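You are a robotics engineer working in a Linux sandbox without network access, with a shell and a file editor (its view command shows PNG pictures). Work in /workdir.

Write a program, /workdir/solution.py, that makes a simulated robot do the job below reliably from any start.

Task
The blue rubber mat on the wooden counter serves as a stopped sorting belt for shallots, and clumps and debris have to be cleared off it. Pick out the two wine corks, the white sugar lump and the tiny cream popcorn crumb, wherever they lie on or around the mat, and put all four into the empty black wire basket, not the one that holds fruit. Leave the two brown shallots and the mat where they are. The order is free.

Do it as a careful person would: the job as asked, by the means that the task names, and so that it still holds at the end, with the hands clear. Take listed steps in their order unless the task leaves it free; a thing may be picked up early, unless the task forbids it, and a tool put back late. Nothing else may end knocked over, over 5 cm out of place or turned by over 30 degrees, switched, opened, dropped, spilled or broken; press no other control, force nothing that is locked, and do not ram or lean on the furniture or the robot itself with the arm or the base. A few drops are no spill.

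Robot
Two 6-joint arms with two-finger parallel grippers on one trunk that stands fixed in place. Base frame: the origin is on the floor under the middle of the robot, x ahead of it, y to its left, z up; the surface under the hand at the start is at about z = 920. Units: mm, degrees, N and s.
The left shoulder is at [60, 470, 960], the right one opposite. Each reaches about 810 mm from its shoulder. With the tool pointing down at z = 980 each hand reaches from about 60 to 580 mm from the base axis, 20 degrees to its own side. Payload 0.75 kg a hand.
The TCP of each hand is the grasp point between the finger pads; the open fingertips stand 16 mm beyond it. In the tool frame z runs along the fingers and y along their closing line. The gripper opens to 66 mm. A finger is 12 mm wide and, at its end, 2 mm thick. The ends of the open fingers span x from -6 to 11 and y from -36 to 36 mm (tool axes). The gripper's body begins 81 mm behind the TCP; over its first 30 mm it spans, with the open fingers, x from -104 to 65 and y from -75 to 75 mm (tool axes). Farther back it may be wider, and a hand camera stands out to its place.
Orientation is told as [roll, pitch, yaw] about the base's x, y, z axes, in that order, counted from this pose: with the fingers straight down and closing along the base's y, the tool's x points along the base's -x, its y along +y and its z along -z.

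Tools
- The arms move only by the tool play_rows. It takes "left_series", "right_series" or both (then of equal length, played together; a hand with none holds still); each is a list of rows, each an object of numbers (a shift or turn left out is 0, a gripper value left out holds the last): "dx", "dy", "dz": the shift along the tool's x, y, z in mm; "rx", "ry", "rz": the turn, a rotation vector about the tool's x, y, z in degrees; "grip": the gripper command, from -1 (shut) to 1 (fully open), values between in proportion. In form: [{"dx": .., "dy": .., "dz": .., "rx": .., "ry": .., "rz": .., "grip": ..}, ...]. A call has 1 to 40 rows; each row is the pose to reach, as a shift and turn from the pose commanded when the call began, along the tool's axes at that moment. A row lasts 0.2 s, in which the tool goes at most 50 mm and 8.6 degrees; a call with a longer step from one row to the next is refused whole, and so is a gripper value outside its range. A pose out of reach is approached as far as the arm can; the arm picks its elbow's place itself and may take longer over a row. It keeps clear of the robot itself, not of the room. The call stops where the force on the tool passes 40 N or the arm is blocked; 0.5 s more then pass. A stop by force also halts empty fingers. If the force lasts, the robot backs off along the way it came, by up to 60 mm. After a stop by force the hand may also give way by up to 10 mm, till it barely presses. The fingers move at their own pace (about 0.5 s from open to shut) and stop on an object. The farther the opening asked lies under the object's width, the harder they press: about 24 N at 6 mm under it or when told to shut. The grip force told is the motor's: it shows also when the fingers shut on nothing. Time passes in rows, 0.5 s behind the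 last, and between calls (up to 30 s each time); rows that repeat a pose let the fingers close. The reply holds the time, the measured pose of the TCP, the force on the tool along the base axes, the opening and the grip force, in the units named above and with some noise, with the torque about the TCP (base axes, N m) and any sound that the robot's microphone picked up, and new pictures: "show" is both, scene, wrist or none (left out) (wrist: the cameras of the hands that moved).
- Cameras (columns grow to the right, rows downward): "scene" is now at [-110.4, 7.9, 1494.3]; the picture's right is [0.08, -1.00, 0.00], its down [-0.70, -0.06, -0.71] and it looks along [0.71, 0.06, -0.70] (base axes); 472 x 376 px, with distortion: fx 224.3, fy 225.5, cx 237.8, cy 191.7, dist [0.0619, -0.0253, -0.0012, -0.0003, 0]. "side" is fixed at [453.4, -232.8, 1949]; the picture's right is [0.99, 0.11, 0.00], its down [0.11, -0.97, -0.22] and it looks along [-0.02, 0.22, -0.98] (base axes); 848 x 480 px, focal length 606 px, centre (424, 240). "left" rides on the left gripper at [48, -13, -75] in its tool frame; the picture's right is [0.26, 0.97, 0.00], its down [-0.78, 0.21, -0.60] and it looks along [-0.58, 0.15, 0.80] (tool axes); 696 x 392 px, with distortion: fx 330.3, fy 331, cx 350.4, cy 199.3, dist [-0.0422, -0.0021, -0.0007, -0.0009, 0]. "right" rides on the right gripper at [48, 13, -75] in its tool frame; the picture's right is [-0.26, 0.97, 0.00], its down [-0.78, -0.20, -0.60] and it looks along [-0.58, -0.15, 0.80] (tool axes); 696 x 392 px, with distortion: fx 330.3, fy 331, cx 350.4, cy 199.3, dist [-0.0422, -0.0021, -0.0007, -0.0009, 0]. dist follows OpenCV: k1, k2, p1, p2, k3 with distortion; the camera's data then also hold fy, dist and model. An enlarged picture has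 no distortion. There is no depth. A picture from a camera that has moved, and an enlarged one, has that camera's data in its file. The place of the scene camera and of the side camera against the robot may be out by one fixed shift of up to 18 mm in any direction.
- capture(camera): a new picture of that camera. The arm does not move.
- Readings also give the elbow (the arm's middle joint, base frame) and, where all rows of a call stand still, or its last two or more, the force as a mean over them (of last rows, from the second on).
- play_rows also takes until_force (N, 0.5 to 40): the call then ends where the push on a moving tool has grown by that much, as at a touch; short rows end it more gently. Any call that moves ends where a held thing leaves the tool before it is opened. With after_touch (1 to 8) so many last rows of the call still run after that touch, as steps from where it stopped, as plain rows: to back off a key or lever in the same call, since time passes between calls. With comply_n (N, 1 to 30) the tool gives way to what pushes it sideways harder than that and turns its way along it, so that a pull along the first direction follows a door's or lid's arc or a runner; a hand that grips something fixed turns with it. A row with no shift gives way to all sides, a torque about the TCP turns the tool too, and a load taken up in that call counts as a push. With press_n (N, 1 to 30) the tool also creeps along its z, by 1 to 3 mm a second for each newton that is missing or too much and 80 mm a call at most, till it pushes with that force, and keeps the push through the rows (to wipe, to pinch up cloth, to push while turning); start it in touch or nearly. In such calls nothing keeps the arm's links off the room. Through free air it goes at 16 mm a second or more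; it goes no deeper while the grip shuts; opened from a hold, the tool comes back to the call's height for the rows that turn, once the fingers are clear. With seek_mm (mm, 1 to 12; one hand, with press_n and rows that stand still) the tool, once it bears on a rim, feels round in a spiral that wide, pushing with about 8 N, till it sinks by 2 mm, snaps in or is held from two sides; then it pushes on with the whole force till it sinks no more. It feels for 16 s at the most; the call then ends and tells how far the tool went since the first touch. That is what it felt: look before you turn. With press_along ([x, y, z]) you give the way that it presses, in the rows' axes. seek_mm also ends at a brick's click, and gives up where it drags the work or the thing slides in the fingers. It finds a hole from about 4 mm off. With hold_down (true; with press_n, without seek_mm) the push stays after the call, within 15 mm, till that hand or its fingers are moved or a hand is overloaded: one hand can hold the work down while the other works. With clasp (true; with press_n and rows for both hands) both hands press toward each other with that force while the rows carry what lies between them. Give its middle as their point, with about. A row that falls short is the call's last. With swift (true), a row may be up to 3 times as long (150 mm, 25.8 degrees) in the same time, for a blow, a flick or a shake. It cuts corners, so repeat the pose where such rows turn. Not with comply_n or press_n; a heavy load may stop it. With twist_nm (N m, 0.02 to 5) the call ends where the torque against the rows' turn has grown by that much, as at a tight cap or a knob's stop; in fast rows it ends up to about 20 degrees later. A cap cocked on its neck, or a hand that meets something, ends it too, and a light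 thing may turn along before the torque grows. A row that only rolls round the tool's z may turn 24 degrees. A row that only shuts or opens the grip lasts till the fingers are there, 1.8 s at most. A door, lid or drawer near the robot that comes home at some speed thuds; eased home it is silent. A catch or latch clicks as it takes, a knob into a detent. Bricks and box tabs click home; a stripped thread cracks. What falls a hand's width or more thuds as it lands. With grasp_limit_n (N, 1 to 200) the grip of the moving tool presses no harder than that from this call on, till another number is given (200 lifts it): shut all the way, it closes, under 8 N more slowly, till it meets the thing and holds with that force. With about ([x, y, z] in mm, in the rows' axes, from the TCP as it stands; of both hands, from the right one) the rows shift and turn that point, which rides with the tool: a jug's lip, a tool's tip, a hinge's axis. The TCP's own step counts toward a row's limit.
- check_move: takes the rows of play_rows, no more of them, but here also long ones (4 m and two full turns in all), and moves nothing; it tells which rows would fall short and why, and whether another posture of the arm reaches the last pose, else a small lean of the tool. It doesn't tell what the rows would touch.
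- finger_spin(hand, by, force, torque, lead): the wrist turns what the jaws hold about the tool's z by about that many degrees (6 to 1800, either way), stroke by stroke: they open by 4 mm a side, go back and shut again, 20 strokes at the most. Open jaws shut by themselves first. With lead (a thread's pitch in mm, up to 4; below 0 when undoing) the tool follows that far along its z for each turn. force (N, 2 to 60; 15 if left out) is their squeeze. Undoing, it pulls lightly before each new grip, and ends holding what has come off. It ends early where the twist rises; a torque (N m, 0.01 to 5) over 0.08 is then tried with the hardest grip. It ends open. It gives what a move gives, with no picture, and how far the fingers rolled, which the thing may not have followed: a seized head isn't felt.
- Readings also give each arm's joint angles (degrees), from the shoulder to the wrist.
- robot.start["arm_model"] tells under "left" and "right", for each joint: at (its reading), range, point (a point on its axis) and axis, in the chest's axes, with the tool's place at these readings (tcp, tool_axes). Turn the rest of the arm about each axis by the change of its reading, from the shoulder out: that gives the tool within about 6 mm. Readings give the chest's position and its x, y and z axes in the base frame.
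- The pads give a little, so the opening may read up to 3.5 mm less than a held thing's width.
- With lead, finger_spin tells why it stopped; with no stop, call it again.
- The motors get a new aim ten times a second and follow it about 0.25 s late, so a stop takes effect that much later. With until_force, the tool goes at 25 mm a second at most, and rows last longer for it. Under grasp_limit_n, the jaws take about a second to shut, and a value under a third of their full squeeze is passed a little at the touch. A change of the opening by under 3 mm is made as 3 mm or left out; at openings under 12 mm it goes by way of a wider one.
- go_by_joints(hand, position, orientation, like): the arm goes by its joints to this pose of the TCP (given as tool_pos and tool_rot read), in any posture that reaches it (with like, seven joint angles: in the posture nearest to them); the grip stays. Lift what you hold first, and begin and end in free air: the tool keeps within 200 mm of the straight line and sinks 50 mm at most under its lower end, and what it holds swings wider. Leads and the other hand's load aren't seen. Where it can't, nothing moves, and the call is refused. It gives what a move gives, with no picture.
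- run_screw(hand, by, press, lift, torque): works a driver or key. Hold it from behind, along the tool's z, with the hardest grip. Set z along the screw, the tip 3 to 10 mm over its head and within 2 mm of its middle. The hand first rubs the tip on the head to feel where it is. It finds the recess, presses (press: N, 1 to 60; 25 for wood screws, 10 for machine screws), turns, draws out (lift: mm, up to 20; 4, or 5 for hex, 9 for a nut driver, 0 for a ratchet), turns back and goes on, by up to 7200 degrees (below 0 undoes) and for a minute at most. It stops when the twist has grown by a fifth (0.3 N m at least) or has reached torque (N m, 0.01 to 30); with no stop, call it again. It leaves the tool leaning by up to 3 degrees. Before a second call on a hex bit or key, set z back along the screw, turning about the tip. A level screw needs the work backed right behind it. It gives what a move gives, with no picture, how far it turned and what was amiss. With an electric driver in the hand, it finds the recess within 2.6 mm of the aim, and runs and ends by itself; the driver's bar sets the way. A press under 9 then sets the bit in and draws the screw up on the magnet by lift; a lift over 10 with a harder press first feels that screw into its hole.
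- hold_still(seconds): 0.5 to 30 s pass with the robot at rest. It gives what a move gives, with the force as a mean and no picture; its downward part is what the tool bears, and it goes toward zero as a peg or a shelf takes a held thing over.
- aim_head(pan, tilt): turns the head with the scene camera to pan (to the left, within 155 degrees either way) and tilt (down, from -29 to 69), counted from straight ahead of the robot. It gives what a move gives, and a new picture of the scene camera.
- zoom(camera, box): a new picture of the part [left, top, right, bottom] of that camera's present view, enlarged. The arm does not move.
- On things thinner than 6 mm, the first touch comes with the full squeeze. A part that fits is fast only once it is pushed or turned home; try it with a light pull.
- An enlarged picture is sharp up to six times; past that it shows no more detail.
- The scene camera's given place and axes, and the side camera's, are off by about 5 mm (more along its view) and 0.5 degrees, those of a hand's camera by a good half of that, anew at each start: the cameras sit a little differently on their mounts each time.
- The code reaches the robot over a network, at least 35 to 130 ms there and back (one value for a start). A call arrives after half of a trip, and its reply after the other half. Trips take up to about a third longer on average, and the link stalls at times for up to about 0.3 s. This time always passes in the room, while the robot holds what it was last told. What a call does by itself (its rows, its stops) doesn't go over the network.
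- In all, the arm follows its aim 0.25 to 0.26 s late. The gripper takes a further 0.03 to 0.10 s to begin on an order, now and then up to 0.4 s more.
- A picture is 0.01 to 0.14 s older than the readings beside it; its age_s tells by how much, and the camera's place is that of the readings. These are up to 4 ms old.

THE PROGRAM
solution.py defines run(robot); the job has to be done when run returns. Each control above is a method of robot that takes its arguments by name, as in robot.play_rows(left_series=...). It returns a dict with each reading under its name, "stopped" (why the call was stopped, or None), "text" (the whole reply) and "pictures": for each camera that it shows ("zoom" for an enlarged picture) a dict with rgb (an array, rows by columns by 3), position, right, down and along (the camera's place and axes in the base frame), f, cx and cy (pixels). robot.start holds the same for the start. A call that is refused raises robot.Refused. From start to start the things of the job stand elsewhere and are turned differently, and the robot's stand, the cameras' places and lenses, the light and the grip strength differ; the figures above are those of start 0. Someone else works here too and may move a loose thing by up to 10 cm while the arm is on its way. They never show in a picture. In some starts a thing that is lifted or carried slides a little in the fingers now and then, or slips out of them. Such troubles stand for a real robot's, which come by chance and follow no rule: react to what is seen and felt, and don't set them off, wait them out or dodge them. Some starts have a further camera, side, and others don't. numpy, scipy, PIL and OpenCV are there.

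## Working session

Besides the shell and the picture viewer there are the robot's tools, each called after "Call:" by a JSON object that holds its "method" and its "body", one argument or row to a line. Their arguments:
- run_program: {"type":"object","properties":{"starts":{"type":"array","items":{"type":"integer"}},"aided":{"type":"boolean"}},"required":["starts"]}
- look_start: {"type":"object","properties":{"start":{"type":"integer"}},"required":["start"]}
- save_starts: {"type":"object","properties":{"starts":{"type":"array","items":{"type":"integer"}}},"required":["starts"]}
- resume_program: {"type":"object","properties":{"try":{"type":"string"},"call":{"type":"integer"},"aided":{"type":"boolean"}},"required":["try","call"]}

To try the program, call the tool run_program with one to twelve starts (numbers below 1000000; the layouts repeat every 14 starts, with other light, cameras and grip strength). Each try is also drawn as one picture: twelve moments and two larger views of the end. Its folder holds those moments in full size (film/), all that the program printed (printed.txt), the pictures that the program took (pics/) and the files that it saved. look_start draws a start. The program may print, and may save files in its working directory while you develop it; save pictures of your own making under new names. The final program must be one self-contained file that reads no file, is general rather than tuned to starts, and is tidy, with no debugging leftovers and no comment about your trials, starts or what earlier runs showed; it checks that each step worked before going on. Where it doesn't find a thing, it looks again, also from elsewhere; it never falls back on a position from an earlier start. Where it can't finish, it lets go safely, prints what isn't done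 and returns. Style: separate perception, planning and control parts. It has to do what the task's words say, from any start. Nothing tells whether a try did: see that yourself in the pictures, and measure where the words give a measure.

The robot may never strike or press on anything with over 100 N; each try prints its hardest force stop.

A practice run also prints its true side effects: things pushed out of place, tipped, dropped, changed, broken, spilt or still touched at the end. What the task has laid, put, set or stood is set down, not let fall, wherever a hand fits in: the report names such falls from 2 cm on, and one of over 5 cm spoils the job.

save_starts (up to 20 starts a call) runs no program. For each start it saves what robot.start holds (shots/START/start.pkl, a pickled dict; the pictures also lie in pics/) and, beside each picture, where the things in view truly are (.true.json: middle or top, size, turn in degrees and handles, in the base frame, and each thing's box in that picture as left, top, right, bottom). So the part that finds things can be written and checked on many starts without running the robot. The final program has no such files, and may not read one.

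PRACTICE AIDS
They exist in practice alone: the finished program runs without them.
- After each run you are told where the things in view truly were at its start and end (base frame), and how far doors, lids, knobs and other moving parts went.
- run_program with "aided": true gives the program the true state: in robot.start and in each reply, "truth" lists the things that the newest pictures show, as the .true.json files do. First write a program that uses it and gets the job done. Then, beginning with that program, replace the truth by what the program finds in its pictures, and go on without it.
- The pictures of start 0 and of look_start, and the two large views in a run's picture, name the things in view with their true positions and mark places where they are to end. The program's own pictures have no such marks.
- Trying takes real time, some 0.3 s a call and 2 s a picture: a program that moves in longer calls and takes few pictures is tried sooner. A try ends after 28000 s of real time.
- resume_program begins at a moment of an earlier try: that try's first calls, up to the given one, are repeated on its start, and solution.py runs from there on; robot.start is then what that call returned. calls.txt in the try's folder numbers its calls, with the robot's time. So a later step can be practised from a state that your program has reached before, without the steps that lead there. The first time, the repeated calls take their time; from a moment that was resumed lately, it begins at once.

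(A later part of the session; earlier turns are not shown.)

```bash
cd /workdir; cat parts/a_geometry*; cat parts/e_task*
```

```text
"""Clear two corks, a sugar lump and a popcorn crumb off the mat into the empty wire basket.

The mat's known square is the common reference: the head camera and both arms are calibrated
against its edges, and all places are kept in that frame. What the hand at the basket cannot
reach, the other hand sets down for it on the mat. Units are mm, degrees and N.
"""
from collections import Counter
from contextlib import contextmanager
from dataclasses import dataclass, replace
from functools import partial
from itertools import product

import cv2
import numpy as np
from scipy import ndimage
from scipy.spatial.distance import cdist
from scipy.spatial.transform import Rotation


class Trouble(Exception):
    """A step did not work; the message says which."""


# ======================================================================================
# Models: the things, the arms and the gripper
# ======================================================================================

COUNTER_Z = 920.0
MAT_Z = 923.0
MAT_HALF = 180.0
BASKET_FLOOR_Z = 923.0
BASKET_FLOOR_RADIUS = 50.0
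BASKET_WALL = np.array([[68, 926], [90, 935], [110, 953], [125, 981], [131, 1005], [134, 1027.0]])  # radius, z
RIM_RADIUS, RIM_Z = BASKET_WALL[-1]
FRUIT_BASKET_RADIUS, FRUIT_BASKET_TOP = 175.0, 1058.0
WANTED = Counter({"cork": 2, "sugar lump": 1, "popcorn crumb": 1})

HANDS = ("left", "right")
SHOULDER = {"left": np.array([60.0, 470.0, 960.0]), "right": np.array([60.0, -470.0, 960.0])}
JOINT_SIGNS = {"left": np.array([-1, 1, 1, -1, 1, -1]), "right": np.ones(6)}
ELBOW_OFFSET = np.array([60.0, 0.0, 300.0])
UPPER_ARM, FOREARM, WRIST_TO_TCP = np.linalg.norm(ELBOW_OFFSET), 300.0, 199.7
STRAIGHT_ELBOW = np.degrees(np.arctan2(ELBOW_OFFSET[0], ELBOW_OFFSET[2]))
STRETCHED_ELBOW = STRAIGHT_ELBOW + 32  # below this, the joints' friction alone can read as a hard push
JOINT_LIMITS = np.array([[-120, -95, STRAIGHT_ELBOW + 19, -100, 15, -160], [120, 66, 165, 100, 121, 160]])
POINTING_DOWN = np.diag([-1.0, 1.0, -1.0])
FULL_OPENING = 66.0
FINGER_PROFILE = np.array([[-24, -40], [-2, 16], [9, 16], [27, -40.0]])  # tool x and z
FINGER_OUTLINE = np.array([[15.5, 13.6, -16], [8.9, 0.1, 16.7], [-1.1, -0.3, 15.8], [-12.1, 2.6, -16]])


def turn(axis, degrees):
    """Rotation matrices about x (0), y (1) or z (2), for an angle or an array of angles."""
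    angle = np.radians(degrees)
    i, j = (axis + 1) % 3, (axis + 2) % 3
    matrix = np.zeros(np.shape(angle) + (3, 3))
    matrix[..., axis, axis] = 1
    matrix[..., i, i] = matrix[..., j, j] = np.cos(angle)
    matrix[..., j, i], matrix[..., i, j] = np.sin(angle), -np.sin(angle)
    return matrix


def rotation(vector):
    return Rotation.from_rotvec(vector, degrees=True).as_matrix()


def rotation_vector(matrix):
    return Rotation.from_matrix(matrix).as_rotvec(degrees=True)


def apply(matrix, vector):
    return (matrix @ np.asarray(vector, float)[..., None])[..., 0]


def transposed(matrix):
    return np.swapaxes(matrix, -1, -2)


def length(vector):
    return np.linalg.norm(vector, axis=-1)


def at_height(xy, z):
    xy = np.asarray(xy, float)
    return np.concatenate([xy, np.broadcast_to(z, xy.shape[:-1])[..., None]], -1)


def heading(degrees):
    return turn(2, degrees)[..., :2, 0]


def circle(radius, count=24):
    return radius * heading(np.arange(count) * 360 / count)


def bearing(hand, xy):
    """The direction in which a place lies from a shoulder."""
    away = np.asarray(xy)[..., :2] - SHOULDER[hand][:2]
    return np.degrees(np.arctan2(away[..., 1], away[..., 0]))


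def tool_axes(yaw, lean):
    """A tool with a level closing line whose fingers lean from straight down towards the yaw."""
    return turn(2, yaw) @ turn(1, -np.asarray(lean)) @ POINTING_DOWN


@dataclass(frozen=True, eq=False)
class Shape:
    """One way in which one kind of thing can rest, in a frame on the surface under its middle."""
    kind: str
    points: np.ndarray  # their convex hull is the thing
    balls: np.ndarray  # x, y, z and radius of balls that fill it
    faces: tuple  # directions along which it can be pinched; none for a round thing
    usual: bool = True

    @property
    def height(self):
        return self.points[:, 2].max()


def cylinder_points(radius, height):
    return np.vstack([at_height(circle(radius), z) for z in (0, height)])


def block(kind, size, usual):
    corners = np.array(list(product((-0.5, 0.5), (-0.5, 0.5), (0, 1)))) * size
    balls = np.c_[(corners + [0, 0, size[2] / 2]) / 2, np.full(8, 7.0)]
    return Shape(kind, corners, balls, (0, 90), usual)


def egg(kind, size, faces):
    rings = [at_height(circle(np.cos(a), 16), np.sin(a) + 1) for a in np.linspace(-1.4, 1.4, 9)]
    reach = (size[0] - size[1]) / 2
    balls = [[x, 0, size[2] / 2, size[1] / 2 + 1] for x in np.unique([-reach, 0, reach])]
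    return Shape(kind, np.vstack(rings) * size / 2, np.array(balls), faces)


SHAPES = (
    Shape("cork", cylinder_points(11, 42), np.array([[0, 0, z, 12.5] for z in (10, 22, 34)]), ()),
    Shape("cork", cylinder_points(11, 42)[:, ::-1] + [-21, 0, 11],
          np.array([[x, 0, 11, 12.5] for x in (-12, 0, 12)]), (90,), False),
    block("sugar lump", (27, 18, 12), True),
    block("sugar lump", (27, 12, 18), False),
    block("sugar lump", (18, 12, 27), False),
    egg("popcorn crumb", (11, 11, 11), ()),
    egg("shallot", (60, 32, 29), (90,)),
)


@dataclass(eq=False)
class Thing:
    shape: Shape
    foot: np.ndarray  # the point under its middle
    yaw: float = 0.0
    score: float = 0.0  # how well it matched its picture

    @property
    def kind(self):
        return self.shape.kind

    @property
    def middle(self):
        return self.foot + [0, 0, self.shape.height / 2]

    @property
    def points(self):
        return self.foot + self.shape.points @ turn(2, self.yaw).T

    @property
    def balls(self):
        balls = self.shape.balls
        return np.c_[self.foot + balls[:, :3] @ turn(2, self.yaw).T, balls[:, 3]]


@dataclass
class Mat:
    centre: np.ndarray
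    yaw: float

    def inset(self, xy):
        """How far places lie inside the nearest edge; negative off the mat."""
        local = (np.asarray(xy)[..., :2] - self.centre) @ turn(2, self.yaw)[:2, :2]
        return MAT_HALF - np.abs(local).max(-1)

    def surface_z(self, xy):
        return np.where(self.inset(xy) > 0, MAT_Z, COUNTER_Z)

    @property
    def normals(self):
        return heading(self.yaw + 90 * np.arange(4))

    def corners(self, margin=0.0):
        outward = self.normals + np.roll(self.normals, 1, 0)
        return at_height(self.centre + (MAT_HALF + margin) * outward, MAT_Z)


def basket_ground_z(centre, xy):
    """The height at which a small thing rests in the wire basket."""
    return BASKET_FLOOR_Z + 0.35 * np.maximum(length(xy[..., :2] - centre) + 8 - BASKET_FLOOR_RADIUS, 0)


class Kinematics:
    """One arm's geometry. Its errors are six joint offsets, a shift and a tilt of the shoulder."""

    def __init__(self, hand, errors=np.zeros(11)):
        self.hand = hand
        self.offsets = errors[:6]
        self.shoulder = SHOULDER[hand] + errors[6:9]
        self.base = rotation([errors[9], errors[10], 0])

    def chain(self, joints):
        """Elbow, wrist, TCP and tool axes, for joint angles of any batch shape."""
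        q = np.moveaxis(joints + self.offsets, -1, 0)
        upper = self.base @ turn(2, q[0]) @ turn(1, q[1])
        fore = upper @ turn(1, q[2])
        axes = fore @ turn(2, q[3]) @ turn(1, q[4]) @ turn(2, q[5])
        elbow = self.shoulder + upper @ ELBOW_OFFSET
        wrist = elbow + FOREARM * fore[..., 2]
        return elbow, wrist, wrist + WRIST_TO_TCP * axes[..., 2], axes

    def pose(self, joints):
        return self.chain(joints)[2:]

    def joints(self, place, axes):
        """Elbow-up joint angles for tool poses; a pose out of reach gives a straight elbow."""
        wrist = (place - WRIST_TO_TCP * axes[..., 2] - self.shoulder) @ self.base
        x, y, z = np.moveaxis(wrist, -1, 0)
        cosine = (length(wrist) ** 2 - UPPER_ARM ** 2 - FOREARM ** 2) / (2 * UPPER_ARM * FOREARM)
        bend = np.arccos(np.clip(cosine, -1, 1))
        slope = np.arctan2(np.hypot(x, y), z) - np.arctan2(FOREARM * np.sin(bend), UPPER_ARM + FOREARM * np.cos(bend))
        waist, slope, bend = np.degrees([np.arctan2(y, x), slope, bend])
        rest = transposed(self.base @ turn(2, waist) @ turn(1, slope + bend)) @ axes
        roll, pitch, spin = np.degrees([np.arctan2(rest[..., 1, 2], rest[..., 0, 2]),
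                                        np.arccos(np.clip(rest[..., 2, 2], -1, 1)),
                                        np.arctan2(rest[..., 2, 1], -rest[..., 2, 0])])
        return np.stack([waist, slope - STRAIGHT_ELBOW, bend + STRAIGHT_ELBOW, roll, pitch, spin], -1) - self.offsets

    def outlines(self, joints):
        """For the upper arm, the forearm and three parts of the gripper, points whose hull covers it."""
        elbow, wrist, tcp, axes = self.chain(joints)
        fingers = np.c_[both_fingers(FINGER_BALLS[:, :3], FULL_OPENING), np.tile(FINGER_BALLS[:, 3], 2)]
        body = BODY_BALLS[self.hand]
        parts = [np.array([[*self.shoulder, 60], [*elbow, 65]]), np.array([[*elbow, 45], [*wrist, 45]])]
        parts += [np.c_[tcp + balls[:, :3] @ axes.T, balls[:, 3] + 5] for balls in (fingers, body[:-3], body[-3:])]
        corners = np.vstack([np.eye(3), -np.eye(3), list(product((-0.6, 0.6), repeat=3))])
        return [(balls[:, None, :3] + balls[:, None, 3:] * corners).reshape(-1, 3) for balls in parts]

    def subdivide(self, path, step, angle):
        """The joint path with points added, so that no step of the tool is longer or turns more."""
        places, axes = self.pose(np.asarray(path))
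        turns = length(rotation_vector(transposed(axes[:-1]) @ axes[1:]))
        counts = np.ceil(np.maximum(length(np.diff(places, axis=0)) / step, turns / angle) + 1e-9).astype(int)
        pieces = [np.linspace(a, b, n + 1)[1:] for a, b, n in zip(path[:-1], path[1:], counts)]
        return np.vstack([path[0]] + pieces)


def within_limits(joints):
    return np.all((joints >= JOINT_LIMITS[0]) & (joints <= JOINT_LIMITS[1]), -1)


def finger_balls():
    """Balls that fill the finger on the +y side, with y counted from its pad."""
    balls = []
    for z in (15, 10, 4, -4, -14, -26, -40, -55, -68):
        back = min(16 - z, 70)
        radius, half_width = min(1 + 0.165 * back, 13), 5.5 + 0.33 * back
        for side in (-1, 0, 1):
            balls.append([3.5 - 0.03 * back + side * (half_width - radius), 0.07 * back + radius, z, radius])
    return np.array(balls)


def body_balls(hand):
    """Balls that fill the gripper's rail, its camera, its counterpiece and the wrist."""
    camera_y = -15 if hand == "left" else 15
    return np.array([[1, y, -92, 21] for y in range(-58, 59, 29)]
                    + [[20, 0, -93, 19], [-18, 0, -93, 19], [57, camera_y, -84, 16], [45, camera_y, -108, 18]]
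                    + [[-84, 0, -123, 33], [-48, 0, -130, 24]] + [[0, 0, z, 34] for z in (-130, -165, -200)], float)


FINGER_BALLS = finger_balls()
BODY_BALLS = {hand: body_balls(hand) for hand in HANDS}


def both_fingers(points, opening):
    """Points given for one finger, on both fingers at these openings, in the tool frame."""
    one = points + np.multiply.outer(np.asarray(opening) / 2, [[0, 1, 0]])
    return np.concatenate([one, one * [1, -1, 1]], -2)


# ======================================================================================
# The job
# ======================================================================================

GRIP_FORCE = {"cork": 14, "sugar lump": 12, "popcorn crumb": 10}
HEAD_AIMS = ((0, 42), (0, 30), (25, 42), (-25, 42), (0, 55), (50, 42), (-50, 42))
CALIBRATION_LOOKS = (  # the point of the mat (ahead and to the left, as seen from the arm), yaw, lean, height
    (-60, 0, 0, -5, 1190), (-130, 130, 35, 10, 1100), (60, 130, -30, 25, 1090),
    (130, 0, 0, 35, 1090), (60, -130, 30, 25, 1090), (-130, -130, -35, 5, 1100),
)
SPARE_LOOKS = ((0, 0, 45, 10, 1160), (0, 0, -45, 10, 1160), (-180, 0, 0, 15, 1130))
MOST_TURNS, MOST_SEARCHES = 30, 4


class Job:
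    def __init__(self, robot):
        self.arms = {hand: Arm(robot, hand) for hand in HANDS}
        self.head, self.head_calibration = Head(robot), HeadCalibration()
        self.calibrations = {hand: HandCalibration(hand, View.of(robot.start["pictures"][hand]), arm.joints)
                             for hand, arm in self.arms.items()}
        self.world = self.planner = None
        self.loads = {}
        self.failures = []

    # ---- Moving about ----

    def go(self, hand, goal, opening=None, rest=0):
        self.park(but=hand)
        arm = self.arms[hand]
        widest = max(arm.opening, opening or 0)
        arm.follow(self.planner.route(hand, arm.joints, goal, widest, self.loads.get(hand)), rest=rest, opening=opening)

    def park(self, but=None):
        """Take the hands out of each other's way and out of the head camera's view of the counter."""
        for hand, arm in self.arms.items():
            home = arm.kinematics.joints(SHOULDER[hand] + [200, 0, 200], tool_axes(0, 10))
            if hand != but and arm.error(home) > 60:
                load = self.loads.get(hand)
                arm.follow(self.planner.route(hand, arm.joints, home, arm.opening, load) if self.planner else home)

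    # ---- Looking with the head ----

    def zoom(self, points):
        return self.head_calibration.correct(self.head.zoom(points))

    def find_work(self):
        """Aim the head at the mat and the empty basket, and calibrate it."""
        for aim in HEAD_AIMS:
            wide = self.head.aim(*aim)
            self.head_calibration = HeadCalibration()
            mat = find_mat(wide)
            mat = mat and self.head_calibration.fit(self.head.zoom(mat.corners(15)), mat, camera_too=True)
            if mat is None:
                continue
            wide = self.head_calibration.correct(wide)
            fruit = find_fruit(wide, mat.centre)
            rings = [centre for centre, _ in find_dark_outlines(wide, circle(RIM_RADIUS + 4), mat.centre, 650, 3.0)
                     if centre[0] > RIM_RADIUS and (fruit is None or length(centre - fruit) > RIM_RADIUS + 60)]
            for ring in sorted(rings[:5], key=lambda centre: length(centre - mat.centre)):
                basket, contrast = self.sight_basket(ring, 35)
                if contrast > 0.38:
                    self.world = World(mat, basket, fruit)
                    self.planner = Planner(self.world, self.calibrations)
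                    return
        raise Trouble("the mat and the empty basket were not both found")

    def sight_basket(self, around, reach):
        arms = [part for hand, arm in self.arms.items() for part in self.calibrations[hand].kinematics.outlines(arm.joints)]
        return find_basket(self.zoom(at_height(around + circle(RIM_RADIUS + reach), RIM_Z)), around, reach, arms)

    def basket_moved(self, least):
        """Look for the basket, and note its new place if it has moved by at least so much."""
        centre, contrast = self.sight_basket(self.world.basket, 115)
        moved = contrast > 0.25 and length(centre - self.world.basket) >= least
        if moved:
            self.world.move_basket(centre)
        return moved

    def survey(self):
        """Look at the basket, the mat and what lies on it, with the hands out of the way."""
        world = self.world
        self.park()
        self.basket_moved(2.5)
        for _ in range(3):
            view = self.head.zoom(np.vstack([world.mat.corners(15), world.mat.corners() + [0, 0, 45]]))
            mat = self.head_calibration.fit(view, world.mat, camera_too=False)
            if mat and length(mat.corners() - world.mat.corners()).max() < 4:
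                world.see_counter(self.head_calibration.correct(view), world.mat.centre, ())
                return
            world.mat = mat or find_mat(self.head_calibration.correct(self.head.picture())) or world.mat
        raise Trouble("the mat is not to be seen")

    # ---- Looking with the hands ----

    def corrected(self, hand, view):
        """A hand's picture in the mat's frame, and the outlines of the fingers in it."""
        calibration = self.calibrations[hand]
        return calibration.correct(view), calibration.finger_outlines(view, self.arms[hand].opening)

    def look_with(self, hand, target):
        """Take a picture with a hand's camera, and refine the calibration and the map by it."""
        view = self.arms[hand].picture()
        self.calibrations[hand].add(view, self.world.mat)
        self.calibrations[hand].fit()
        view, fingers = self.corrected(hand, view)
        self.world.see_counter(view, target[:2], fingers)

    def go_to_see(self, target, *wishes):
        """Bring the nearest hand that can see a point there. Returns that hand, or None."""
        for hand in sorted(HANDS, key=lambda hand: length(target - SHOULDER[hand])):
            goal = self.planner.look(hand, target, *wishes)
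            if goal is not None:
                self.go(hand, goal, FULL_OPENING, rest=2)
                return hand
        return None

    def calibrate(self, hand):
        calibration, mat, views = self.calibrations[hand], self.world.mat, []
        for looks in (CALIBRATION_LOOKS, SPARE_LOOKS):
            for ahead, aside, *wishes in looks:
                target = at_height(mat.centre, MAT_Z) + turn(2, bearing(hand, mat.centre)) @ [ahead, aside, 0]
                goal = self.planner.look(hand, target, *wishes)
                if goal is not None:
                    self.go(hand, goal, FULL_OPENING, rest=2)
                    views.append(self.arms[hand].picture())
                    calibration.add(views[-1], mat)
            if views:
                calibration.fit_mount(views)
                if calibration.fit() >= 4:
                    break
        else:
            raise Trouble(f"the {hand} hand could not be calibrated against the mat")
        for view, fingers in (self.corrected(hand, view) for view in views):
            self.world.see_counter(view, mat.centre, fingers)

    def look_into_basket(self, *wishes):
        hand = self.go_to_see(at_height(self.world.basket, BASKET_FLOOR_Z), *wishes)
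        if hand:
            self.basket_moved(8)
            self.world.see_basket(*self.corrected(hand, self.arms[hand].picture()))

    def search(self):
        """Look for what is missing: round the mat with the head, then in the basket and all round with the hands."""
        world = self.world
        spots = Grid(world.mat.centre, 720, 240).places.reshape(-1, 2)
        spots = [spot for spot in spots if world.surroundings(spot + circle(80)).any()]
        for spot in sorted(spots, key=lambda spot: length(spot - world.basket)):
            world.see_counter(self.zoom(at_height(spot + circle(165), MAT_Z)), spot, ())
        sweep = [world.basket + way for way in circle(RIM_RADIUS + 30, 6)] + [world.mat.centre]
        sweep += [corner[:2] for corner in world.mat.corners(-20)]
        looks = [partial(self.look_into_basket, yaw, 0, 1200) for yaw in (40, -40)]
        for look in looks + [partial(self.look_at, at_height(spot, MAT_Z)) for spot in sweep]:
            if world.leads or not world.missing:
                return
            look()

    def look_at(self, target):
        hand = self.go_to_see(target, 0, 0, 1140)
        if hand:
            self.look_with(hand, target)

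    # ---- Picking and putting ----

    def line_up(self, reach):
        """Bring a hand to the stand-off of a pick, sighting the thing afresh. Returns the pick as then planned."""
        hand, arm, planner = reach.hand, self.arms[reach.hand], self.planner
        self.go(hand, planner.raised(hand, reach.standoff, OVER_THE_RIM + 16), reach.opening)
        if self.basket_moved(8):
            raise Trouble("the basket has been moved")
        for _ in range(4):
            self.go(hand, reach.standoff, reach.opening, rest=2)
            self.look_with(hand, reach.load.thing.foot)
            kind, thing = reach.load.thing.kind, self.world.nearest_like(reach.load.thing, 30)
            if thing is None:
                raise Trouble(f"the {kind} is not where it was")
            reach = planner.pick(hand, thing, reach.load.lean, like=reach, failures=self.failures_at(thing))
            if reach is None:
                raise Trouble(f"the {hand} hand cannot get at the {kind}")
            if arm.error(reach.standoff) < 15 and np.abs(reach.standoff - arm.joints).max() < 12:
                break
        else:
            self.go(hand, reach.standoff, reach.opening)
        arm.follow(reach.standoff, 10, opening=reach.opening)
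        return reach

    def pick(self, reach):
        arm, load = self.arms[reach.hand], reach.load
        tolerance = 1 + 0.06 * load.thing.shape.height
        try:
            if arm.approach(reach.path, tolerance) > tolerance + 4.5:
                raise Trouble(f"something holds the {reach.hand} hand back from the {load.thing.kind}")
            arm.grip(0, GRIP_FORCE[load.thing.kind])
            if not self.holds(reach.hand, load):
                closed_to = arm.opening
                arm.grip(reach.opening)
                raise Trouble(f"the fingers shut to {closed_to:.0f} mm at the {load.thing.kind}")
            self.loads[reach.hand] = replace(load, width=arm.opening + 1)
            self.world.loose.remove(load.thing)
        finally:
            arm.withdraw(reach.path)

    def holds(self, hand, load):
        """Whether the fingers stand as far apart as they would with this load between them."""
        return 0.8 * np.ptp(load.thing.shape.points, axis=0).min() - 4.5 < self.arms[hand].opening < load.width + 7

    def failures_at(self, thing):
        return [reach for reach in self.failures if length(reach.load.thing.foot - thing.foot) < 15]

    def put(self, hand, plan, register):
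        """Set a hand's load down where plan(hand, load, failures) says, and enter it in a register."""
        arm, load, failures = self.arms[hand], self.loads[hand], []
        for _ in range(5):
            reach = plan(hand, load, failures)
            if reach is None:
                break
            self.go(hand, reach.standoff, rest=1)
            if self.basket_moved(6):
                continue
            try:
                arm.follow(reach.path[:4], 10)
                if self.basket_moved(6):
                    continue
                if arm.approach(reach.path[4:], 3.0) > 14:
                    failures.append(reach)
                    continue
                if not self.holds(hand, load):
                    raise Trouble(f"the {load.thing.kind} has slipped out")
                arm.grip(reach.opening)
                del self.loads[hand]
                register.append(reach.load.thing)
                return
            finally:
                arm.withdraw(reach.path)
        raise Trouble(f"no way to set the {load.thing.kind} down")

    def free_hands(self):
        """Set down on the mat whatever a hand still holds; what has slipped out may be in the basket."""
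        for hand, load in list(self.loads.items()):
            self.arms[hand].wait(1.0)
            if self.holds(hand, load):
                self.put(hand, partial(self.planner.put_on_mat, hand), self.world.loose)
            else:
                del self.loads[hand]
                self.look_into_basket()

    def choose_transfer(self):
        for allowance in (0, 5, 10):
            self.planner.allowance = allowance
            transfer = self.planner.next_transfer(self.world.debris, self.failures_at)
            if transfer:
                return transfer
        self.world.misses += 2 * [thing.foot for thing in self.world.debris]
        raise Trouble("no hand can get at what is left")

    def move_next(self):
        """Move the thing that is easiest to get at: into the basket, or to where the other hand can take it."""
        transfer = self.choose_transfer()
        reach, taker = transfer.pick, transfer.taker
        try:
            reach = self.line_up(reach)
            self.pick(reach)
        except Trouble:
            self.failures.append(reach)
            self.world.misses.append(reach.load.thing.foot)
            raise
        if taker:
            self.put(reach.hand, partial(self.planner.put_on_mat, taker), self.world.loose)
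        else:
            self.put(reach.hand, self.planner.put_in_basket, self.world.stored)
            self.look_into_basket()

    # ---- The whole ----

    def prepare(self):
        self.park()
        self.find_work()
        self.survey()
        for hand in HANDS:
            self.calibrate(hand)

    def clear_debris(self):
        """Move things one by one, from a fresh look each time, till none is left or nothing more helps."""
        world, searches = self.world, 0
        for _ in range(MOST_TURNS):
            try:
                self.free_hands()
                self.survey()
                if world.missing and not world.leads and searches < MOST_SEARCHES:
                    searches += 1
                    self.search()
                if all(world.misses_at(thing) >= 6 for thing in world.debris):
                    return
                self.move_next()
            except Trouble as trouble:
                print(f"Setback: {trouble}.")

    def report(self):
        missing = self.world.missing if self.world else WANTED
        if missing:
            print("Not done. Not seen in the basket: " + ", ".join(missing.elements()) + ".")
        elif self.world.debris:
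            print("Not done. Still on the mat: " + ", ".join(thing.kind for thing in self.world.debris) + ".")
        else:
            print("Done: both corks, the sugar lump and the popcorn crumb are in the basket.")

    def run(self):
        for steps in ((self.prepare, self.clear_debris), (self.free_hands,), (self.park,)):
            try:
                for step in steps:
                    step()
            except Trouble as trouble:
                print(f"Stopped: {trouble}.")
        self.report()


def run(robot):
    Job(robot).run()
```

```bash
cd /workdir; cat parts/b_perception*
```

```text
# ======================================================================================
# Perception
# ======================================================================================

@dataclass
class View:
    """An undistorted picture and the pose of its camera (axes: right, down, along)."""
    rgb: np.ndarray
    lens: np.ndarray
    place: np.ndarray
    axes: np.ndarray

    @classmethod
    def of(cls, picture):
        lens = np.array([[picture["f"], 0, picture["cx"]],
                         [0, picture.get("fy", picture["f"]), picture["cy"]], [0, 0, 1.0]])
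        rgb = np.ascontiguousarray(picture["rgb"], np.uint8)
        if picture.get("dist") is not None:
            rgb = cv2.undistort(rgb, lens, np.array(picture["dist"], float))
        u, _, v = np.linalg.svd(np.column_stack([picture[key] for key in ("right", "down", "along")]))
        return cls(rgb, lens, np.array(picture["position"], float), u @ v)

    @property
    def size(self):
        return np.array(self.rgb.shape[1::-1])

    def project(self, points):
        image = (points - self.place) @ self.axes @ self.lens.T
        return image[..., :2] / np.maximum(image[..., 2:], 1e-3)

    def rays(self, pixels):
        return at_height(pixels, 1.0) @ np.linalg.inv(self.lens).T

    def cast(self, points, z):
        """Where the lines of sight through points meet the level plane at z."""
        return meet_plane(self.place, points - self.place, z)

    def flatten(self, grid, z, hidden=()):
        """The picture laid onto a level plane, and where that plane is in view, past the hulls of hidden outlines."""
        pixels = np.clip(self.project(at_height(grid.places, z)), -9, 9999).astype(np.float32)
        clear = np.pad(np.ones(self.size[::-1] - 6, np.uint8), 3)
        for outline in hidden:
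            clear[hull_mask(self.project(outline), clear.shape, 4)] = 0
        return (cv2.remap(self.rgb.astype(np.float32), pixels, None, cv2.INTER_LINEAR),
                cv2.remap(clear, pixels, None, cv2.INTER_NEAREST) > 0)


def meet_plane(origin, directions, z):
    return origin[..., :2] + directions[..., :2] * (z - origin[..., 2:]) / np.minimum(directions[..., 2:], -1e-3)


class Grid:
    """A raster of level places round a centre, with columns along x and rows along y."""

    def __init__(self, centre, half, step=1.0):
        ticks = np.arange(-half, half + step / 2, step)
        self.origin, self.step = np.asarray(centre, float) - half, step
        self.places = centre + np.stack(np.meshgrid(ticks, ticks), -1)


def disc(radius):
    return cv2.getStructuringElement(cv2.MORPH_ELLIPSE, (2 * int(round(radius)) + 1,) * 2)


def grown(mask, radius):
    return cv2.dilate(mask.astype(np.uint8), disc(radius)) > 0


def hull_mask(pixels, shape, margin=0.0):
    mask = np.zeros(shape, np.uint8)
    corners = cv2.convexHull(np.round(np.clip(pixels, -4000, 4000) * 16).astype(np.int32))
    cv2.fillConvexPoly(mask, corners, 1, shift=4)
    return grown(mask, margin)


def hull_area(pixels):
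    return cv2.contourArea(cv2.convexHull(pixels.astype(np.float32)))


def sample(image, pixels):
    return ndimage.map_coordinates(image, [pixels[..., 1], pixels[..., 0]], order=1, mode="nearest")


def blueness(rgb):
    return (rgb[..., 1] + rgb[..., 2]) / 2 - rgb[..., 0]


def mat_mask(rgb):
    return blueness(rgb) > np.maximum(35, 0.3 * rgb.mean(-1))


# ---- Calibration against the mat's edges ----

def mat_edge_rays(view):
    """Rays to the straight stretches of the border between blue rubber and something lighter."""
    smooth = cv2.GaussianBlur(view.rgb.astype(np.float32), (0, 0), 0.8)
    blue, light = blueness(smooth), smooth.mean(-1)
    contours, _ = cv2.findContours(mat_mask(smooth).astype(np.uint8), cv2.RETR_EXTERNAL, cv2.CHAIN_APPROX_NONE)
    found = [np.zeros((0, 2))]
    for contour in (c[:, 0].astype(float) for c in contours if cv2.contourArea(c) > 600):
        stretches = contour[(np.arange(0, len(contour), 6)[:, None] + np.arange(-10, 11)) % len(contour)]
        middle, along = stretches.mean(1), stretches[:, -1] - stretches[:, 0]
        outward = along[:, ::-1] * [-1, 1] / (length(along)[:, None] + 1e-9)
        good = np.abs(((stretches - middle[:, None]) * outward[:, None]).sum(-1)).max(1) < 1.3
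        good &= np.all((middle > 8) & (middle < view.size - 9), -1)
        across = middle[:, None] + np.linspace(-6, 6, 49)[:, None] * outward[:, None]
        profile, shade = sample(blue, across), sample(light, across)
        inner, outer = profile[:, :6].mean(1, keepdims=True), profile[:, -6:].mean(1, keepdims=True)
        good &= (inner[:, 0] > 35) & (outer[:, 0] < 5) & (shade[:, -6:].mean(1) > 0.65 * shade[:, :6].mean(1))
        offset = np.clip((profile - outer) / (inner - outer + 1e-6), 0, 1).sum(1) / 4 - 6.125
        found.append((middle + offset[:, None] * outward)[good])
    return view.rays(np.vstack(found))


def edge_misfit(place, axes, rays, mat, sides):
    """The angles by which rays miss their sides of the mat, in thousandths of a radian."""
    normals = mat.normals[sides]
    planes = np.cross(at_height(mat.centre + MAT_HALF * normals, MAT_Z) - place,
                      at_height(normals[:, ::-1] * [-1, 1], 0))
    sight = apply(axes, rays)
    return 1000 * (planes * sight).sum(-1) / length(planes) / length(sight)


def fit_to_mat(situation, rays, guess, prior, spread):
    """Robust least squares for the values with which situation(values) puts the rays on the mat's edges.

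    situation gives the camera place and axes for the rays, and the mat. Returns the values and
    which rays fit them.
    """
    values = np.array(guess, float)
    for gate, scale in ((70, 40), (70, 20), (40, 10), (25, 5), (12, 3), (6, 2), (4, 1.5), (4, 1.5)):
        place, axes, mat = situation(values)
        spots = meet_plane(place, apply(axes, rays), MAT_Z)
        sides = ((spots - mat.centre) @ mat.normals.T).argmax(-1)

        def misfit(trial):
            trial_place, trial_axes, trial_mat = situation(trial)
            return edge_misfit(trial_place, trial_axes, rays, trial_mat, sides)

        errors = misfit(values)
        slopes = np.column_stack([(misfit(values + 1e-3 * unit) - errors) * 1e3 for unit in np.eye(len(values))])
        weights = (np.abs(mat.inset(spots)) < gate) / (1 + (errors / scale) ** 2) / (2 * scale) ** 2
        values -= np.linalg.solve(slopes.T @ (weights[:, None] * slopes) + np.diag(spread ** -2.0),
                                  slopes.T @ (weights * errors) + (values - prior) / spread ** 2)
    return values, (np.abs(errors) < 4) & (weights > 0)


def find_mat(view):
    """The mat, roughly, if a picture shows the whole of it."""
    count, labels, stats, _ = cv2.connectedComponentsWithStats(mat_mask(view.rgb.astype(np.float32)).astype(np.uint8))
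    for label in 1 + np.argsort(-stats[1:count, cv2.CC_STAT_AREA])[:4]:
        pixels = np.argwhere(labels == label)[:, ::-1]
        spots = meet_plane(view.place, apply(view.axes, view.rays(pixels)), MAT_Z)
        centre, sides, yaw = cv2.minAreaRect(spots.astype(np.float32))
        if np.abs(np.array(sides) / (2 * MAT_HALF) - 1).max() < 0.15:
            return Mat(np.array(centre), (yaw + 45) % 90 - 45)
    return None


class HeadCalibration:
    """The shift and turn that put the head camera's pictures into the mat's frame."""

    def __init__(self):
        self.values = np.zeros(6)

    def correct(self, view, values=None):
        values = self.values if values is None else values
        return replace(view, place=view.place + values[:3], axes=rotation(values[3:6]) @ view.axes)

    def fit(self, view, mat, camera_too):
        """The mat as fitted to an uncorrected picture, or None if too little of it fits."""
        def situation(values):
            fitted = self.correct(view, values)
            return fitted.place, fitted.axes, Mat(values[6:8], values[8])

        guess = np.r_[self.values, mat.centre, mat.yaw]
        spread = np.r_[np.repeat([10, 0.5], 3) * (1 if camera_too else 1e-4), 100, 100, 20]
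        values, fits = fit_to_mat(situation, mat_edge_rays(view), guess, guess, spread)
        if fits.sum() < 45:
            return None
        self.values = values[:6]
        return situation(values)[2]


class HandCalibration:
    """The errors of one arm and of its camera's mount, as learnt from that camera's pictures."""
    SPREAD = np.r_[1, 1, 1, 3, 3, 3, 12, 12, 12, 0.4, 0.4, 3, 3, 3, 0.3, 0.3, 0.3]
    MOUNT_SHIFT = slice(11, 14)

    def __init__(self, hand, view, joints):
        self.hand = hand
        self.values, self.prior, self.spread = np.zeros(17), np.zeros(17), self.SPREAD.copy()
        self.sightings = []
        place, axes = Kinematics(hand).pose(joints)
        self.on_tool = replace(view, place=(view.place - place) @ axes, axes=axes.T @ view.axes)

    @property
    def kinematics(self):
        return Kinematics(self.hand, self.values)

    def joints_at(self, view):
        """The joint readings at which an uncorrected picture was taken."""
        axes = view.axes @ self.on_tool.axes.T
        return Kinematics(self.hand).joints(view.place - axes @ self.on_tool.place, axes)

    def camera_pose(self, joints, values):
        place, axes = Kinematics(self.hand, values).pose(joints)
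        return (place + axes @ (self.on_tool.place + values[self.MOUNT_SHIFT]),
                axes @ rotation(values[14:]) @ self.on_tool.axes)

    def correct(self, view):
        place, axes = self.camera_pose(self.joints_at(view), self.values)
        return replace(view, place=place, axes=axes)

    def finger_outlines(self, view, opening):
        """For each finger, points whose hull covers it in an uncorrected picture."""
        tips, sides = FINGER_OUTLINE[[1, 2]], FINGER_OUTLINE[[0, 3]]
        section = np.array([[x, y, sides[0, 2]] for x in sides[:, 0] for y in sides[:, 1]])
        corners = np.repeat(tips, 2, 0)
        points = np.vstack([tips, corners + 2.3 * (section - corners)])
        place, axes = self.kinematics.pose(self.joints_at(view))
        return np.split(place + both_fingers(points, opening) @ axes.T, 2)

    def fit_mount(self, views):
        """Find the camera's shift on its mount from the dark outline of the fully open fingers."""
        light = np.log(np.mean([view.rgb.max(-1) for view in views], 0) + 25)
        light = cv2.GaussianBlur(light, (0, 0), 0.8)
        ends = both_fingers(FINGER_OUTLINE, FULL_OPENING)
        edges = [(ends[i], ends[i + 1]) for i in range(3)] + [(ends[i + 1], ends[i]) for i in range(4, 7)]
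        points = np.vstack([np.linspace(a, b, 3 + int(length(b - a) / 3))[1:-1] for a, b in edges])
        along = np.vstack([np.tile(b - a, (1 + int(length(b - a) / 3), 1)) for a, b in edges])
        along = self.on_tool.project(points + 0.01 * along) - self.on_tool.project(points)
        outward = along[:, ::-1] * [-1, 1] / length(along)[:, None]
        shift = np.zeros(3)
        for span, steps, across in ((10, 21, 3.0), (2, 17, 1.2)):
            shifts = shift + np.array(list(product(np.linspace(-span, span, steps), repeat=3)))
            pixels = self.on_tool.project(points - shifts[:, None])
            contrast = sample(light, pixels + across * outward) - sample(light, pixels - across * outward)
            scores = np.minimum(contrast, 0.9).mean(1)
            shift = shifts[scores.argmax()]
        if scores.max() > 0.25:
            self.values[self.MOUNT_SHIFT] = self.prior[self.MOUNT_SHIFT] = shift
            self.spread[self.MOUNT_SHIFT] = 0.4

    def add(self, view, mat):
        """Keep the mat's edges as seen in a picture, with the place that the mat had then."""
        self.sightings.append((self.joints_at(view), mat_edge_rays(view), mat))

    def fit(self):
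        """Fit all pictures so far. Returns how many of them show a good stretch of edge that fits."""
        joints, rays, mats = zip(*self.sightings)
        owner = np.repeat(np.arange(len(rays)), [len(r) for r in rays])
        centres = at_height([mat.centre for mat in mats], 0)
        unturn = turn(2, [-mat.yaw for mat in mats])

        def situation(values):
            place, axes = self.camera_pose(np.array(joints), values)
            return apply(unturn, place - centres)[owner], (unturn @ axes)[owner], Mat(np.zeros(2), 0.0)

        self.values, fits = fit_to_mat(situation, np.vstack(rays), self.values, self.prior, self.spread)
        return int((np.bincount(owner, fits) >= np.maximum(20, 0.6 * np.bincount(owner))).sum())


# ---- The baskets ----

def find_dark_outlines(view, outline, around, reach, step, hidden=()):
    """Places at the height of the rim where something dark has an outline, as (place, contrast), the clearest first."""
    half = int(np.abs(outline).max() / step + 12)
    grid = Grid(around, reach + half * step, step)
    rgb, known = view.flatten(grid, RIM_Z, hidden)
    light = rgb.mean(-1)
    dark = np.clip(1 - light / max(np.percentile(light * known, 90), 1), 0, 1)
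    inside = hull_mask(outline / step + half, (2 * half + 1,) * 2)
    means, shares = [], []
    for band in (inside & grown(~inside, 8 / step), ~inside & grown(inside, 8 / step)):
        shares.append(cv2.filter2D(known.astype(np.float32), -1, band / band.sum()))
        means.append(cv2.filter2D((dark * known).astype(np.float32), -1, band / band.sum()) / (shares[-1] + 1e-3))
    response = (means[0] - means[1]) * np.minimum(np.minimum(*shares) / 0.35, 1)
    response[np.abs(grid.places - around).max(-1) > reach] = 0
    peaks = (response == ndimage.maximum_filter(response, int(100 / step))) & (response > 0.1)
    return sorted(zip(grid.places[peaks], response[peaks]), key=lambda peak: -peak[1])


def find_basket(view, around, reach, hidden):
    """The centre of the wire basket near a place, and how clearly it shows. Its outline depends on where it stands."""
    for _ in range(3):
        outline = view.cast(basket_outline(around, 3), RIM_Z) - around
        centre, contrast = (find_dark_outlines(view, outline, around, reach, 1.0, hidden) or [(around, 0.0)])[0]
        if length(centre - around) < 8:
            break
        around, reach = centre, 20
    return centre, contrast


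def find_fruit(view, around):
    """The middle of the largest heap of vivid red, orange or yellow near a place, if there is one."""
    grid = Grid(around, 800, 4.0)
    rgb, _ = view.flatten(grid, COUNTER_Z + 55)
    vivid = (rgb[..., 0] - rgb[..., 2] > np.maximum(70, 0.62 * rgb[..., 0])).astype(np.uint8)
    count, labels, stats, _ = cv2.connectedComponentsWithStats(cv2.morphologyEx(vivid, cv2.MORPH_CLOSE, disc(4)))
    areas = stats[1:count, cv2.CC_STAT_AREA] * grid.step ** 2
    return grid.places[labels == 1 + areas.argmax()].mean(0) if areas.max(initial=0) > 6000 else None


def basket_outline(centre, margin=5):
    return np.vstack([at_height(centre + circle(radius + margin, 48), z) for radius, z in BASKET_WALL])


# ---- The small things ----

LIKELY, SURE = 0.55, 0.75  # scores of a match
COLOUR_RANGES = {  # paleness, warmth, and hue from yellow to red
    "sugar lump": ((0.85, 9), (-1, 0.24), (-0.015, 0.06)),
    "popcorn crumb": ((0.55, 9), (0.05, 0.38), (-1, 0.015)),
    "cork": ((0.25, 0.95), (0.2, 0.55), (-0.06, 0.035)),
    "shallot": ((0.25, 0.95), (0.34, 1), (0.04, 1)),
}


class TopView:
    """A picture laid flat on the counter, with the evidence that a thing covers each millimetre."""
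    shapes = SHAPES

    def __init__(self, view, grid, hidden, ground_z):
        self.view, self.grid, self.ground_z = view, grid, ground_z
        self.rgb, self.known = view.flatten(grid, MAT_Z, hidden)
        self.evidence = np.zeros(self.known.shape, np.float32)
        self.on_mat = np.zeros(self.known.shape, bool)
        self.white = None

    def silhouette(self, thing):
        return (self.view.cast(thing.points, MAT_Z) - self.grid.origin) / self.grid.step

    def cover(self, thing, margin=0):
        return hull_mask(self.silhouette(thing), self.known.shape, margin)

    def shows_bare(self, thing):
        """Whether the picture shows that a thing is not at its place."""
        seen = self.cover(thing) & self.known
        return seen.sum() > max(30, 0.6 * hull_area(self.silhouette(thing))) and self.evidence[seen].mean() < 0.3

    def colour_misfit(self, kind, where):
        """How far some pixels are from the colour of this kind of thing. The mat sheds blue light on things."""
        red, green, blue = self.rgb[where].T
        colour = np.array([np.percentile(self.rgb[where].min(-1), 70) / self.white,
                           np.median((red - blue) / (red + 10)), np.median(((red + blue) / 2 - green) / (red + 10))])
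        colour += self.on_mat[where].mean() * np.array([0, 0.12, 0.03])
        return np.abs(colour - np.clip(colour, *np.transpose(COLOUR_RANGES[kind]))) @ [1.5, 2, 5]


class CounterView(TopView):
    def __init__(self, view, grid, hidden, mat):
        super().__init__(view, grid, hidden, mat.surface_z)
        inset = mat.inset(grid.places)
        self.on_mat = inset > 0
        self.weigh_mat(inset)
        self.weigh_wood(self.known & (inset < -3.5))

    def weigh_mat(self, inset):
        """On the mat, whatever is not blue is a thing."""
        blue = blueness(self.rgb) / (self.rgb.mean(-1) + 10)
        rubber = self.known & (inset > 2.5) & (blue > 0.3)
        if rubber.sum() < 500:
            self.known &= inset < -3.5
            return
        self.white = np.median(self.rgb[rubber].max(-1))
        self.evidence = np.clip(1.5 - 2.5 * blue / np.median(blue[rubber]), 0, 1) * (inset > -3.5)
        self.known &= (inset > 2.5) | (inset < -3.5) | (self.evidence < 0.5)

    def weigh_wood(self, wood):
        """Off the mat, a thing is what differs in hue from the grain round it; shadows hardly do."""
        if wood.sum() < 500:
            self.known &= ~wood
            return
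        self.white = self.white or 1.05 * np.median(self.rgb[wood].max(-1))
        red, green, blue = np.log(cv2.GaussianBlur(self.rgb, (0, 0), 0.8) + 10).transpose(2, 0, 1)
        light, warmth, yellowness = (stand_out(c, wood) for c in (green, red - blue, 2 * green - red - blue))
        contrast = np.max([warmth / 0.11, (0.12 * np.maximum(light, 0) - warmth) / 0.055, yellowness / 0.042], 0)
        self.evidence[wood] = outlined(contrast * wood)[wood]


class BasketView(TopView):
    """In the basket, a thing is what is lighter or warmer than its dark floor, and wider than a gap in its mesh."""
    shapes = [shape for shape in SHAPES if shape.kind in WANTED]

    def __init__(self, view, centre, hidden):
        super().__init__(view, Grid(centre, 190), hidden, partial(basket_ground_z, centre))
        radius = length(self.grid.places - centre)
        self.known &= (radius < 105) & (length(view.cast(at_height(self.grid.places, MAT_Z), RIM_Z) - centre) < RIM_RADIUS - 8)
        floor = self.known & (radius < BASKET_FLOOR_RADIUS)
        if floor.sum() < 500:
            self.known[:] = False
            return
        smooth = cv2.GaussianBlur(self.rgb, (0, 0), 1.2) + 10
        warmth = np.log(smooth[..., 0] / smooth[..., 2])
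        solid = cv2.morphologyEx(self.rgb.max(-1), cv2.MORPH_OPEN, disc(3)) + 10
        self.white = 2.6 * np.percentile(solid[floor], 55)
        background = self.white * np.interp(radius, [42, 55, 90], [0.385, 0.48, 0.75])
        contrast = np.maximum((warmth - np.percentile(warmth[floor], 40)) / 0.2, np.log(solid / background) / 0.42)
        self.evidence = np.clip(2 * cv2.morphologyEx(contrast.astype(np.float32), cv2.MORPH_CLOSE, disc(1)) - 1.5, 0, 1)


def outlined(contrast):
    """Evidence from a contrast that is 1 at the least for a thing: holes closed, edges at half their height."""
    contrast = cv2.morphologyEx(contrast.astype(np.float32), cv2.MORPH_CLOSE, disc(3))
    return np.clip(contrast / np.maximum(0.22 * cv2.dilate(contrast, disc(3)), 1) - 0.5, 0, 1)


def stand_out(channel, valid):
    """A channel less the median of its valid values over some 7 cm round each place."""
    coarse = np.pad(np.where(valid, channel, np.inf)[3::6, 3::6], 6, constant_values=np.inf)
    ranked = np.sort(np.lib.stride_tricks.sliding_window_view(coarse, (13, 13)).reshape(len(coarse) - 12, -1, 169))
    median = np.take_along_axis(ranked, np.isfinite(ranked).sum(-1, keepdims=True) // 2, -1)[..., 0]
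    return channel - cv2.resize(np.nan_to_num(median, posinf=0), channel.shape[::-1])


def match(top, known, thing, around, reach):
    """The thing moved to where, within reach of a pixel, its silhouette best fits the evidence."""
    outline = top.silhouette(thing)
    middle = (outline.max(0) + outline.min(0)) / 2
    half = np.ceil((outline.max(0) - outline.min(0)) / 2).astype(int) + 5
    inside = hull_mask((outline - middle) * (1 - 0.5 / (half - 5)) + half, 2 * half[::-1] + 1)
    ring = grown(inside, 4) & ~grown(inside, 1)
    low, high = around - half - reach, around + half + reach + 1
    if low.min() < 0 or np.any(high > known.shape[::-1]):
        return replace(thing, score=0.0)
    window = np.s_[low[1]:high[1], low[0]:high[0]]
    seen = known[window].astype(np.float32)
    means, shares = [], []
    for mask in (inside.astype(np.float32), ring.astype(np.float32)):
        count = cv2.matchTemplate(seen, mask, cv2.TM_CCORR)
        means.append(cv2.matchTemplate(seen * top.evidence[window], mask, cv2.TM_CCORR) / (count + 1))
        shares.append(count / mask.sum())
    scores = means[0] - means[1] - 0.5 * (1 - np.minimum(*shares)) ** 2 - 0.04 * (not thing.shape.usual)
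    scores = cv2.GaussianBlur(scores, (0, 0), 0.6) * (np.minimum(*shares) > 0.4)
    _, score, _, spot = cv2.minMaxLoc(scores)
    shrink = (top.view.place[2] - thing.middle[2]) / (top.view.place[2] - MAT_Z)
    shift = (around - reach + spot - middle) * top.grid.step * shrink
    return replace(thing, foot=thing.foot + [*shift, 0], score=score)


def refine(top, known, thing):
    """The thing shifted and turned a little to fit the evidence, with a score that counts its colour too."""
    for step in (6, 3):
        outline = top.silhouette(thing)
        middle = np.round((outline.max(0) + outline.min(0)) / 2).astype(int)
        thing = replace(thing, foot=at_height(thing.foot[:2], top.ground_z(thing.foot)))
        thing = max((match(top, known, replace(thing, yaw=thing.yaw + change), middle, 4)
                     for change in ((-step, 0, step) if thing.shape.faces else [0])), key=lambda t: t.score)
    covered = top.cover(thing) & known & (top.evidence > 0.5)
    return replace(thing, score=thing.score - (top.colour_misfit(thing.kind, covered) if covered.sum() >= 30 else 1))


def explain_blob(top, known, blob):
    """The thing that best accounts for a blob of evidence or for a part of it."""
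    pixels = np.argwhere(blob)[:, ::-1]
    around = np.round((pixels.max(0) + pixels.min(0)) / 2).astype(int)
    reach = int(min(np.ptp(pixels, axis=0).max() / 2 + 8, 40))
    spot = at_height(top.grid.origin + around * top.grid.step, MAT_Z)
    options = []
    for shape in top.shapes:
        xy = top.view.cast(spot, MAT_Z + shape.height / 2)
        start = Thing(shape, at_height(xy, top.ground_z(xy)))
        if hull_area(top.silhouette(start)) > 4 * len(pixels):
            continue
        yaws = range(0, 180, 18) if shape.faces else [0]
        best = max((match(top, known, replace(start, yaw=yaw), around, reach) for yaw in yaws), key=lambda t: t.score)
        best = refine(top, known, best)
        covered = (top.cover(best) & blob).sum()
        if covered >= 30:
            options.append((best.score + 0.25 * covered / len(pixels), best))
    return max(options, key=lambda option: option[0])[1] if options else None


def find_again(top, expected):
    """Those of the expected things that are still at about their places. Each may hide a part of another."""
    masks = [top.cover(thing, 3) for thing in expected]
    crowd = np.sum(masks, 0)
    found = [refine(top, top.known & (crowd == mask), thing)
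             for thing, mask in zip(expected, masks) if (mask & top.known).any()]
    return [thing for thing in found if thing.score >= SURE]


def find_things(top, region, expected=()):
    """The expected things that are found again, and others for the blobs of evidence that reach into a region."""
    known, things = top.known.copy(), find_again(top, expected)
    for thing in things:
        known &= ~top.cover(thing, 3)
    marked = ndimage.binary_opening((top.evidence > 0.5) & known, disc(1))
    labels, _ = ndimage.label(marked)
    sizes = np.bincount(labels.ravel())
    for label in np.unique(labels[region & marked]):
        blob = labels == label
        while 45 <= blob.sum() and sizes[label] < 12000:
            thing = explain_blob(top, known, blob)
            if thing is None or thing.score < LIKELY:
                break
            things.append(thing)
            known &= ~top.cover(thing, 2)
            blob = ndimage.binary_opening(blob & known, disc(2))
    return things


def overlap(one, other):
    a, b = one.balls, other.balls
    return (cdist(a[:, :3], b[:, :3]) - a[:, 3:] - b[:, 3]).min() < -6


def kinds(things):
    return Counter(thing.kind for thing in things)


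def at_most(things, counts):
    """The first things of each kind, up to its count."""
    return [thing for i, thing in enumerate(things) if kinds(things[:i])[thing.kind] < counts[thing.kind]]


class World:
    """What is known of the counter: the mat, the baskets and the small things."""

    def __init__(self, mat, basket, fruit):
        self.mat, self.basket, self.fruit = mat, basket, fruit
        self.loose, self.stored = [], []
        self.misses = []  # the places of things that could not be taken

    def move_basket(self, centre):
        """Note where the basket is; its contents go along. Returns how far it has moved."""
        shift = centre - self.basket
        self.basket = centre
        for thing in self.stored:
            thing.foot = thing.foot + [*shift, 0]
        return length(shift)

    def surroundings(self, xy):
        """Whether places lie where a thing may get to from the mat, or on its way to the basket."""
        near = (self.mat.inset(xy) > -130) | (length(xy - self.basket) < RIM_RADIUS + 150)
        return near if self.fruit is None else near & (length(xy - self.fruit) > FRUIT_BASKET_RADIUS)

    def see_counter(self, view, centre, hidden):
        """Bring the loose things up to date. The wood is searched only for what is not on the mat."""
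        top = CounterView(view, Grid(centre, 330), [basket_outline(self.basket), *hidden], self.mat)
        found = find_things(top, self.mat.inset(top.grid.places) > 3,
                            [thing for thing in self.loose if thing.score >= SURE])
        self.loose = [thing for thing in self.loose if not top.shows_bare(thing)]
        self.add_loose(found)
        lacking = self.missing - kinds(thing for thing in self.leads if thing in found or self.mat.inset(thing.foot) > 0)
        if lacking:
            for thing in found:
                top.known &= ~top.cover(thing, 4)
            on_wood = find_things(top, self.surroundings(top.grid.places) & ~top.on_mat)
            self.add_loose(thing for thing in on_wood if thing.kind in lacking)

    def add_loose(self, found):
        """A sighting replaces what was at its place, but a doubtful one displaces no better one."""
        for new in found:
            same_place = [old for old in self.loose if overlap(old, new)]
            if all(new.score >= min(SURE, old.score - 0.2 * (old.kind == new.kind)) for old in same_place):
                self.loose = [old for old in self.loose if old not in same_place] + [new]

    def see_basket(self, view, hidden):
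        """Bring the stored things up to date. Those that the picture hides are taken to be there still."""
        top = BasketView(view, self.basket, hidden)
        found = sorted(find_things(top, top.known, self.stored), key=lambda thing: -thing.score)
        unseen = [old for old in self.stored if not top.shows_bare(old)
                  and not any(new.kind == old.kind and overlap(old, new) for new in found)]
        self.stored = at_most(found + unseen, WANTED)

    def nearest_like(self, thing, reach):
        """The loose thing of the same kind that lies nearest to a thing, within reach."""
        alike = [other for other in self.loose if other.kind == thing.kind and length(other.foot - thing.foot) < reach]
        return min(alike, key=lambda other: length(other.foot - thing.foot), default=None)

    @contextmanager
    def supposing(self, loose):
        """The map as it would be with other loose things."""
        self.loose, loose = loose, self.loose
        try:
            yield
        finally:
            self.loose = loose

    def misses_at(self, thing):
        return sum(length(place - thing.foot) < 15 for place in self.misses)

    @property
    def missing(self):
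        return WANTED - kinds(self.stored)

    @property
    def debris(self):
        """The likeliest loose things of the missing kinds, and any other that surely lies on the mat."""
        on_mat = [thing for thing in self.loose if thing.kind in WANTED and self.mat.inset(thing.foot) > 0]
        ranked = sorted(self.loose, key=lambda t: 0.15 * self.misses_at(t) - t.score - 0.3 * (t in on_mat))
        likeliest = at_most(ranked, self.missing)
        return likeliest + [thing for thing in on_mat if thing.score >= SURE and thing not in likeliest]

    @property
    def leads(self):
        """The debris that is still worth going for."""
        return [thing for thing in self.debris if self.misses_at(thing) < 2]
```

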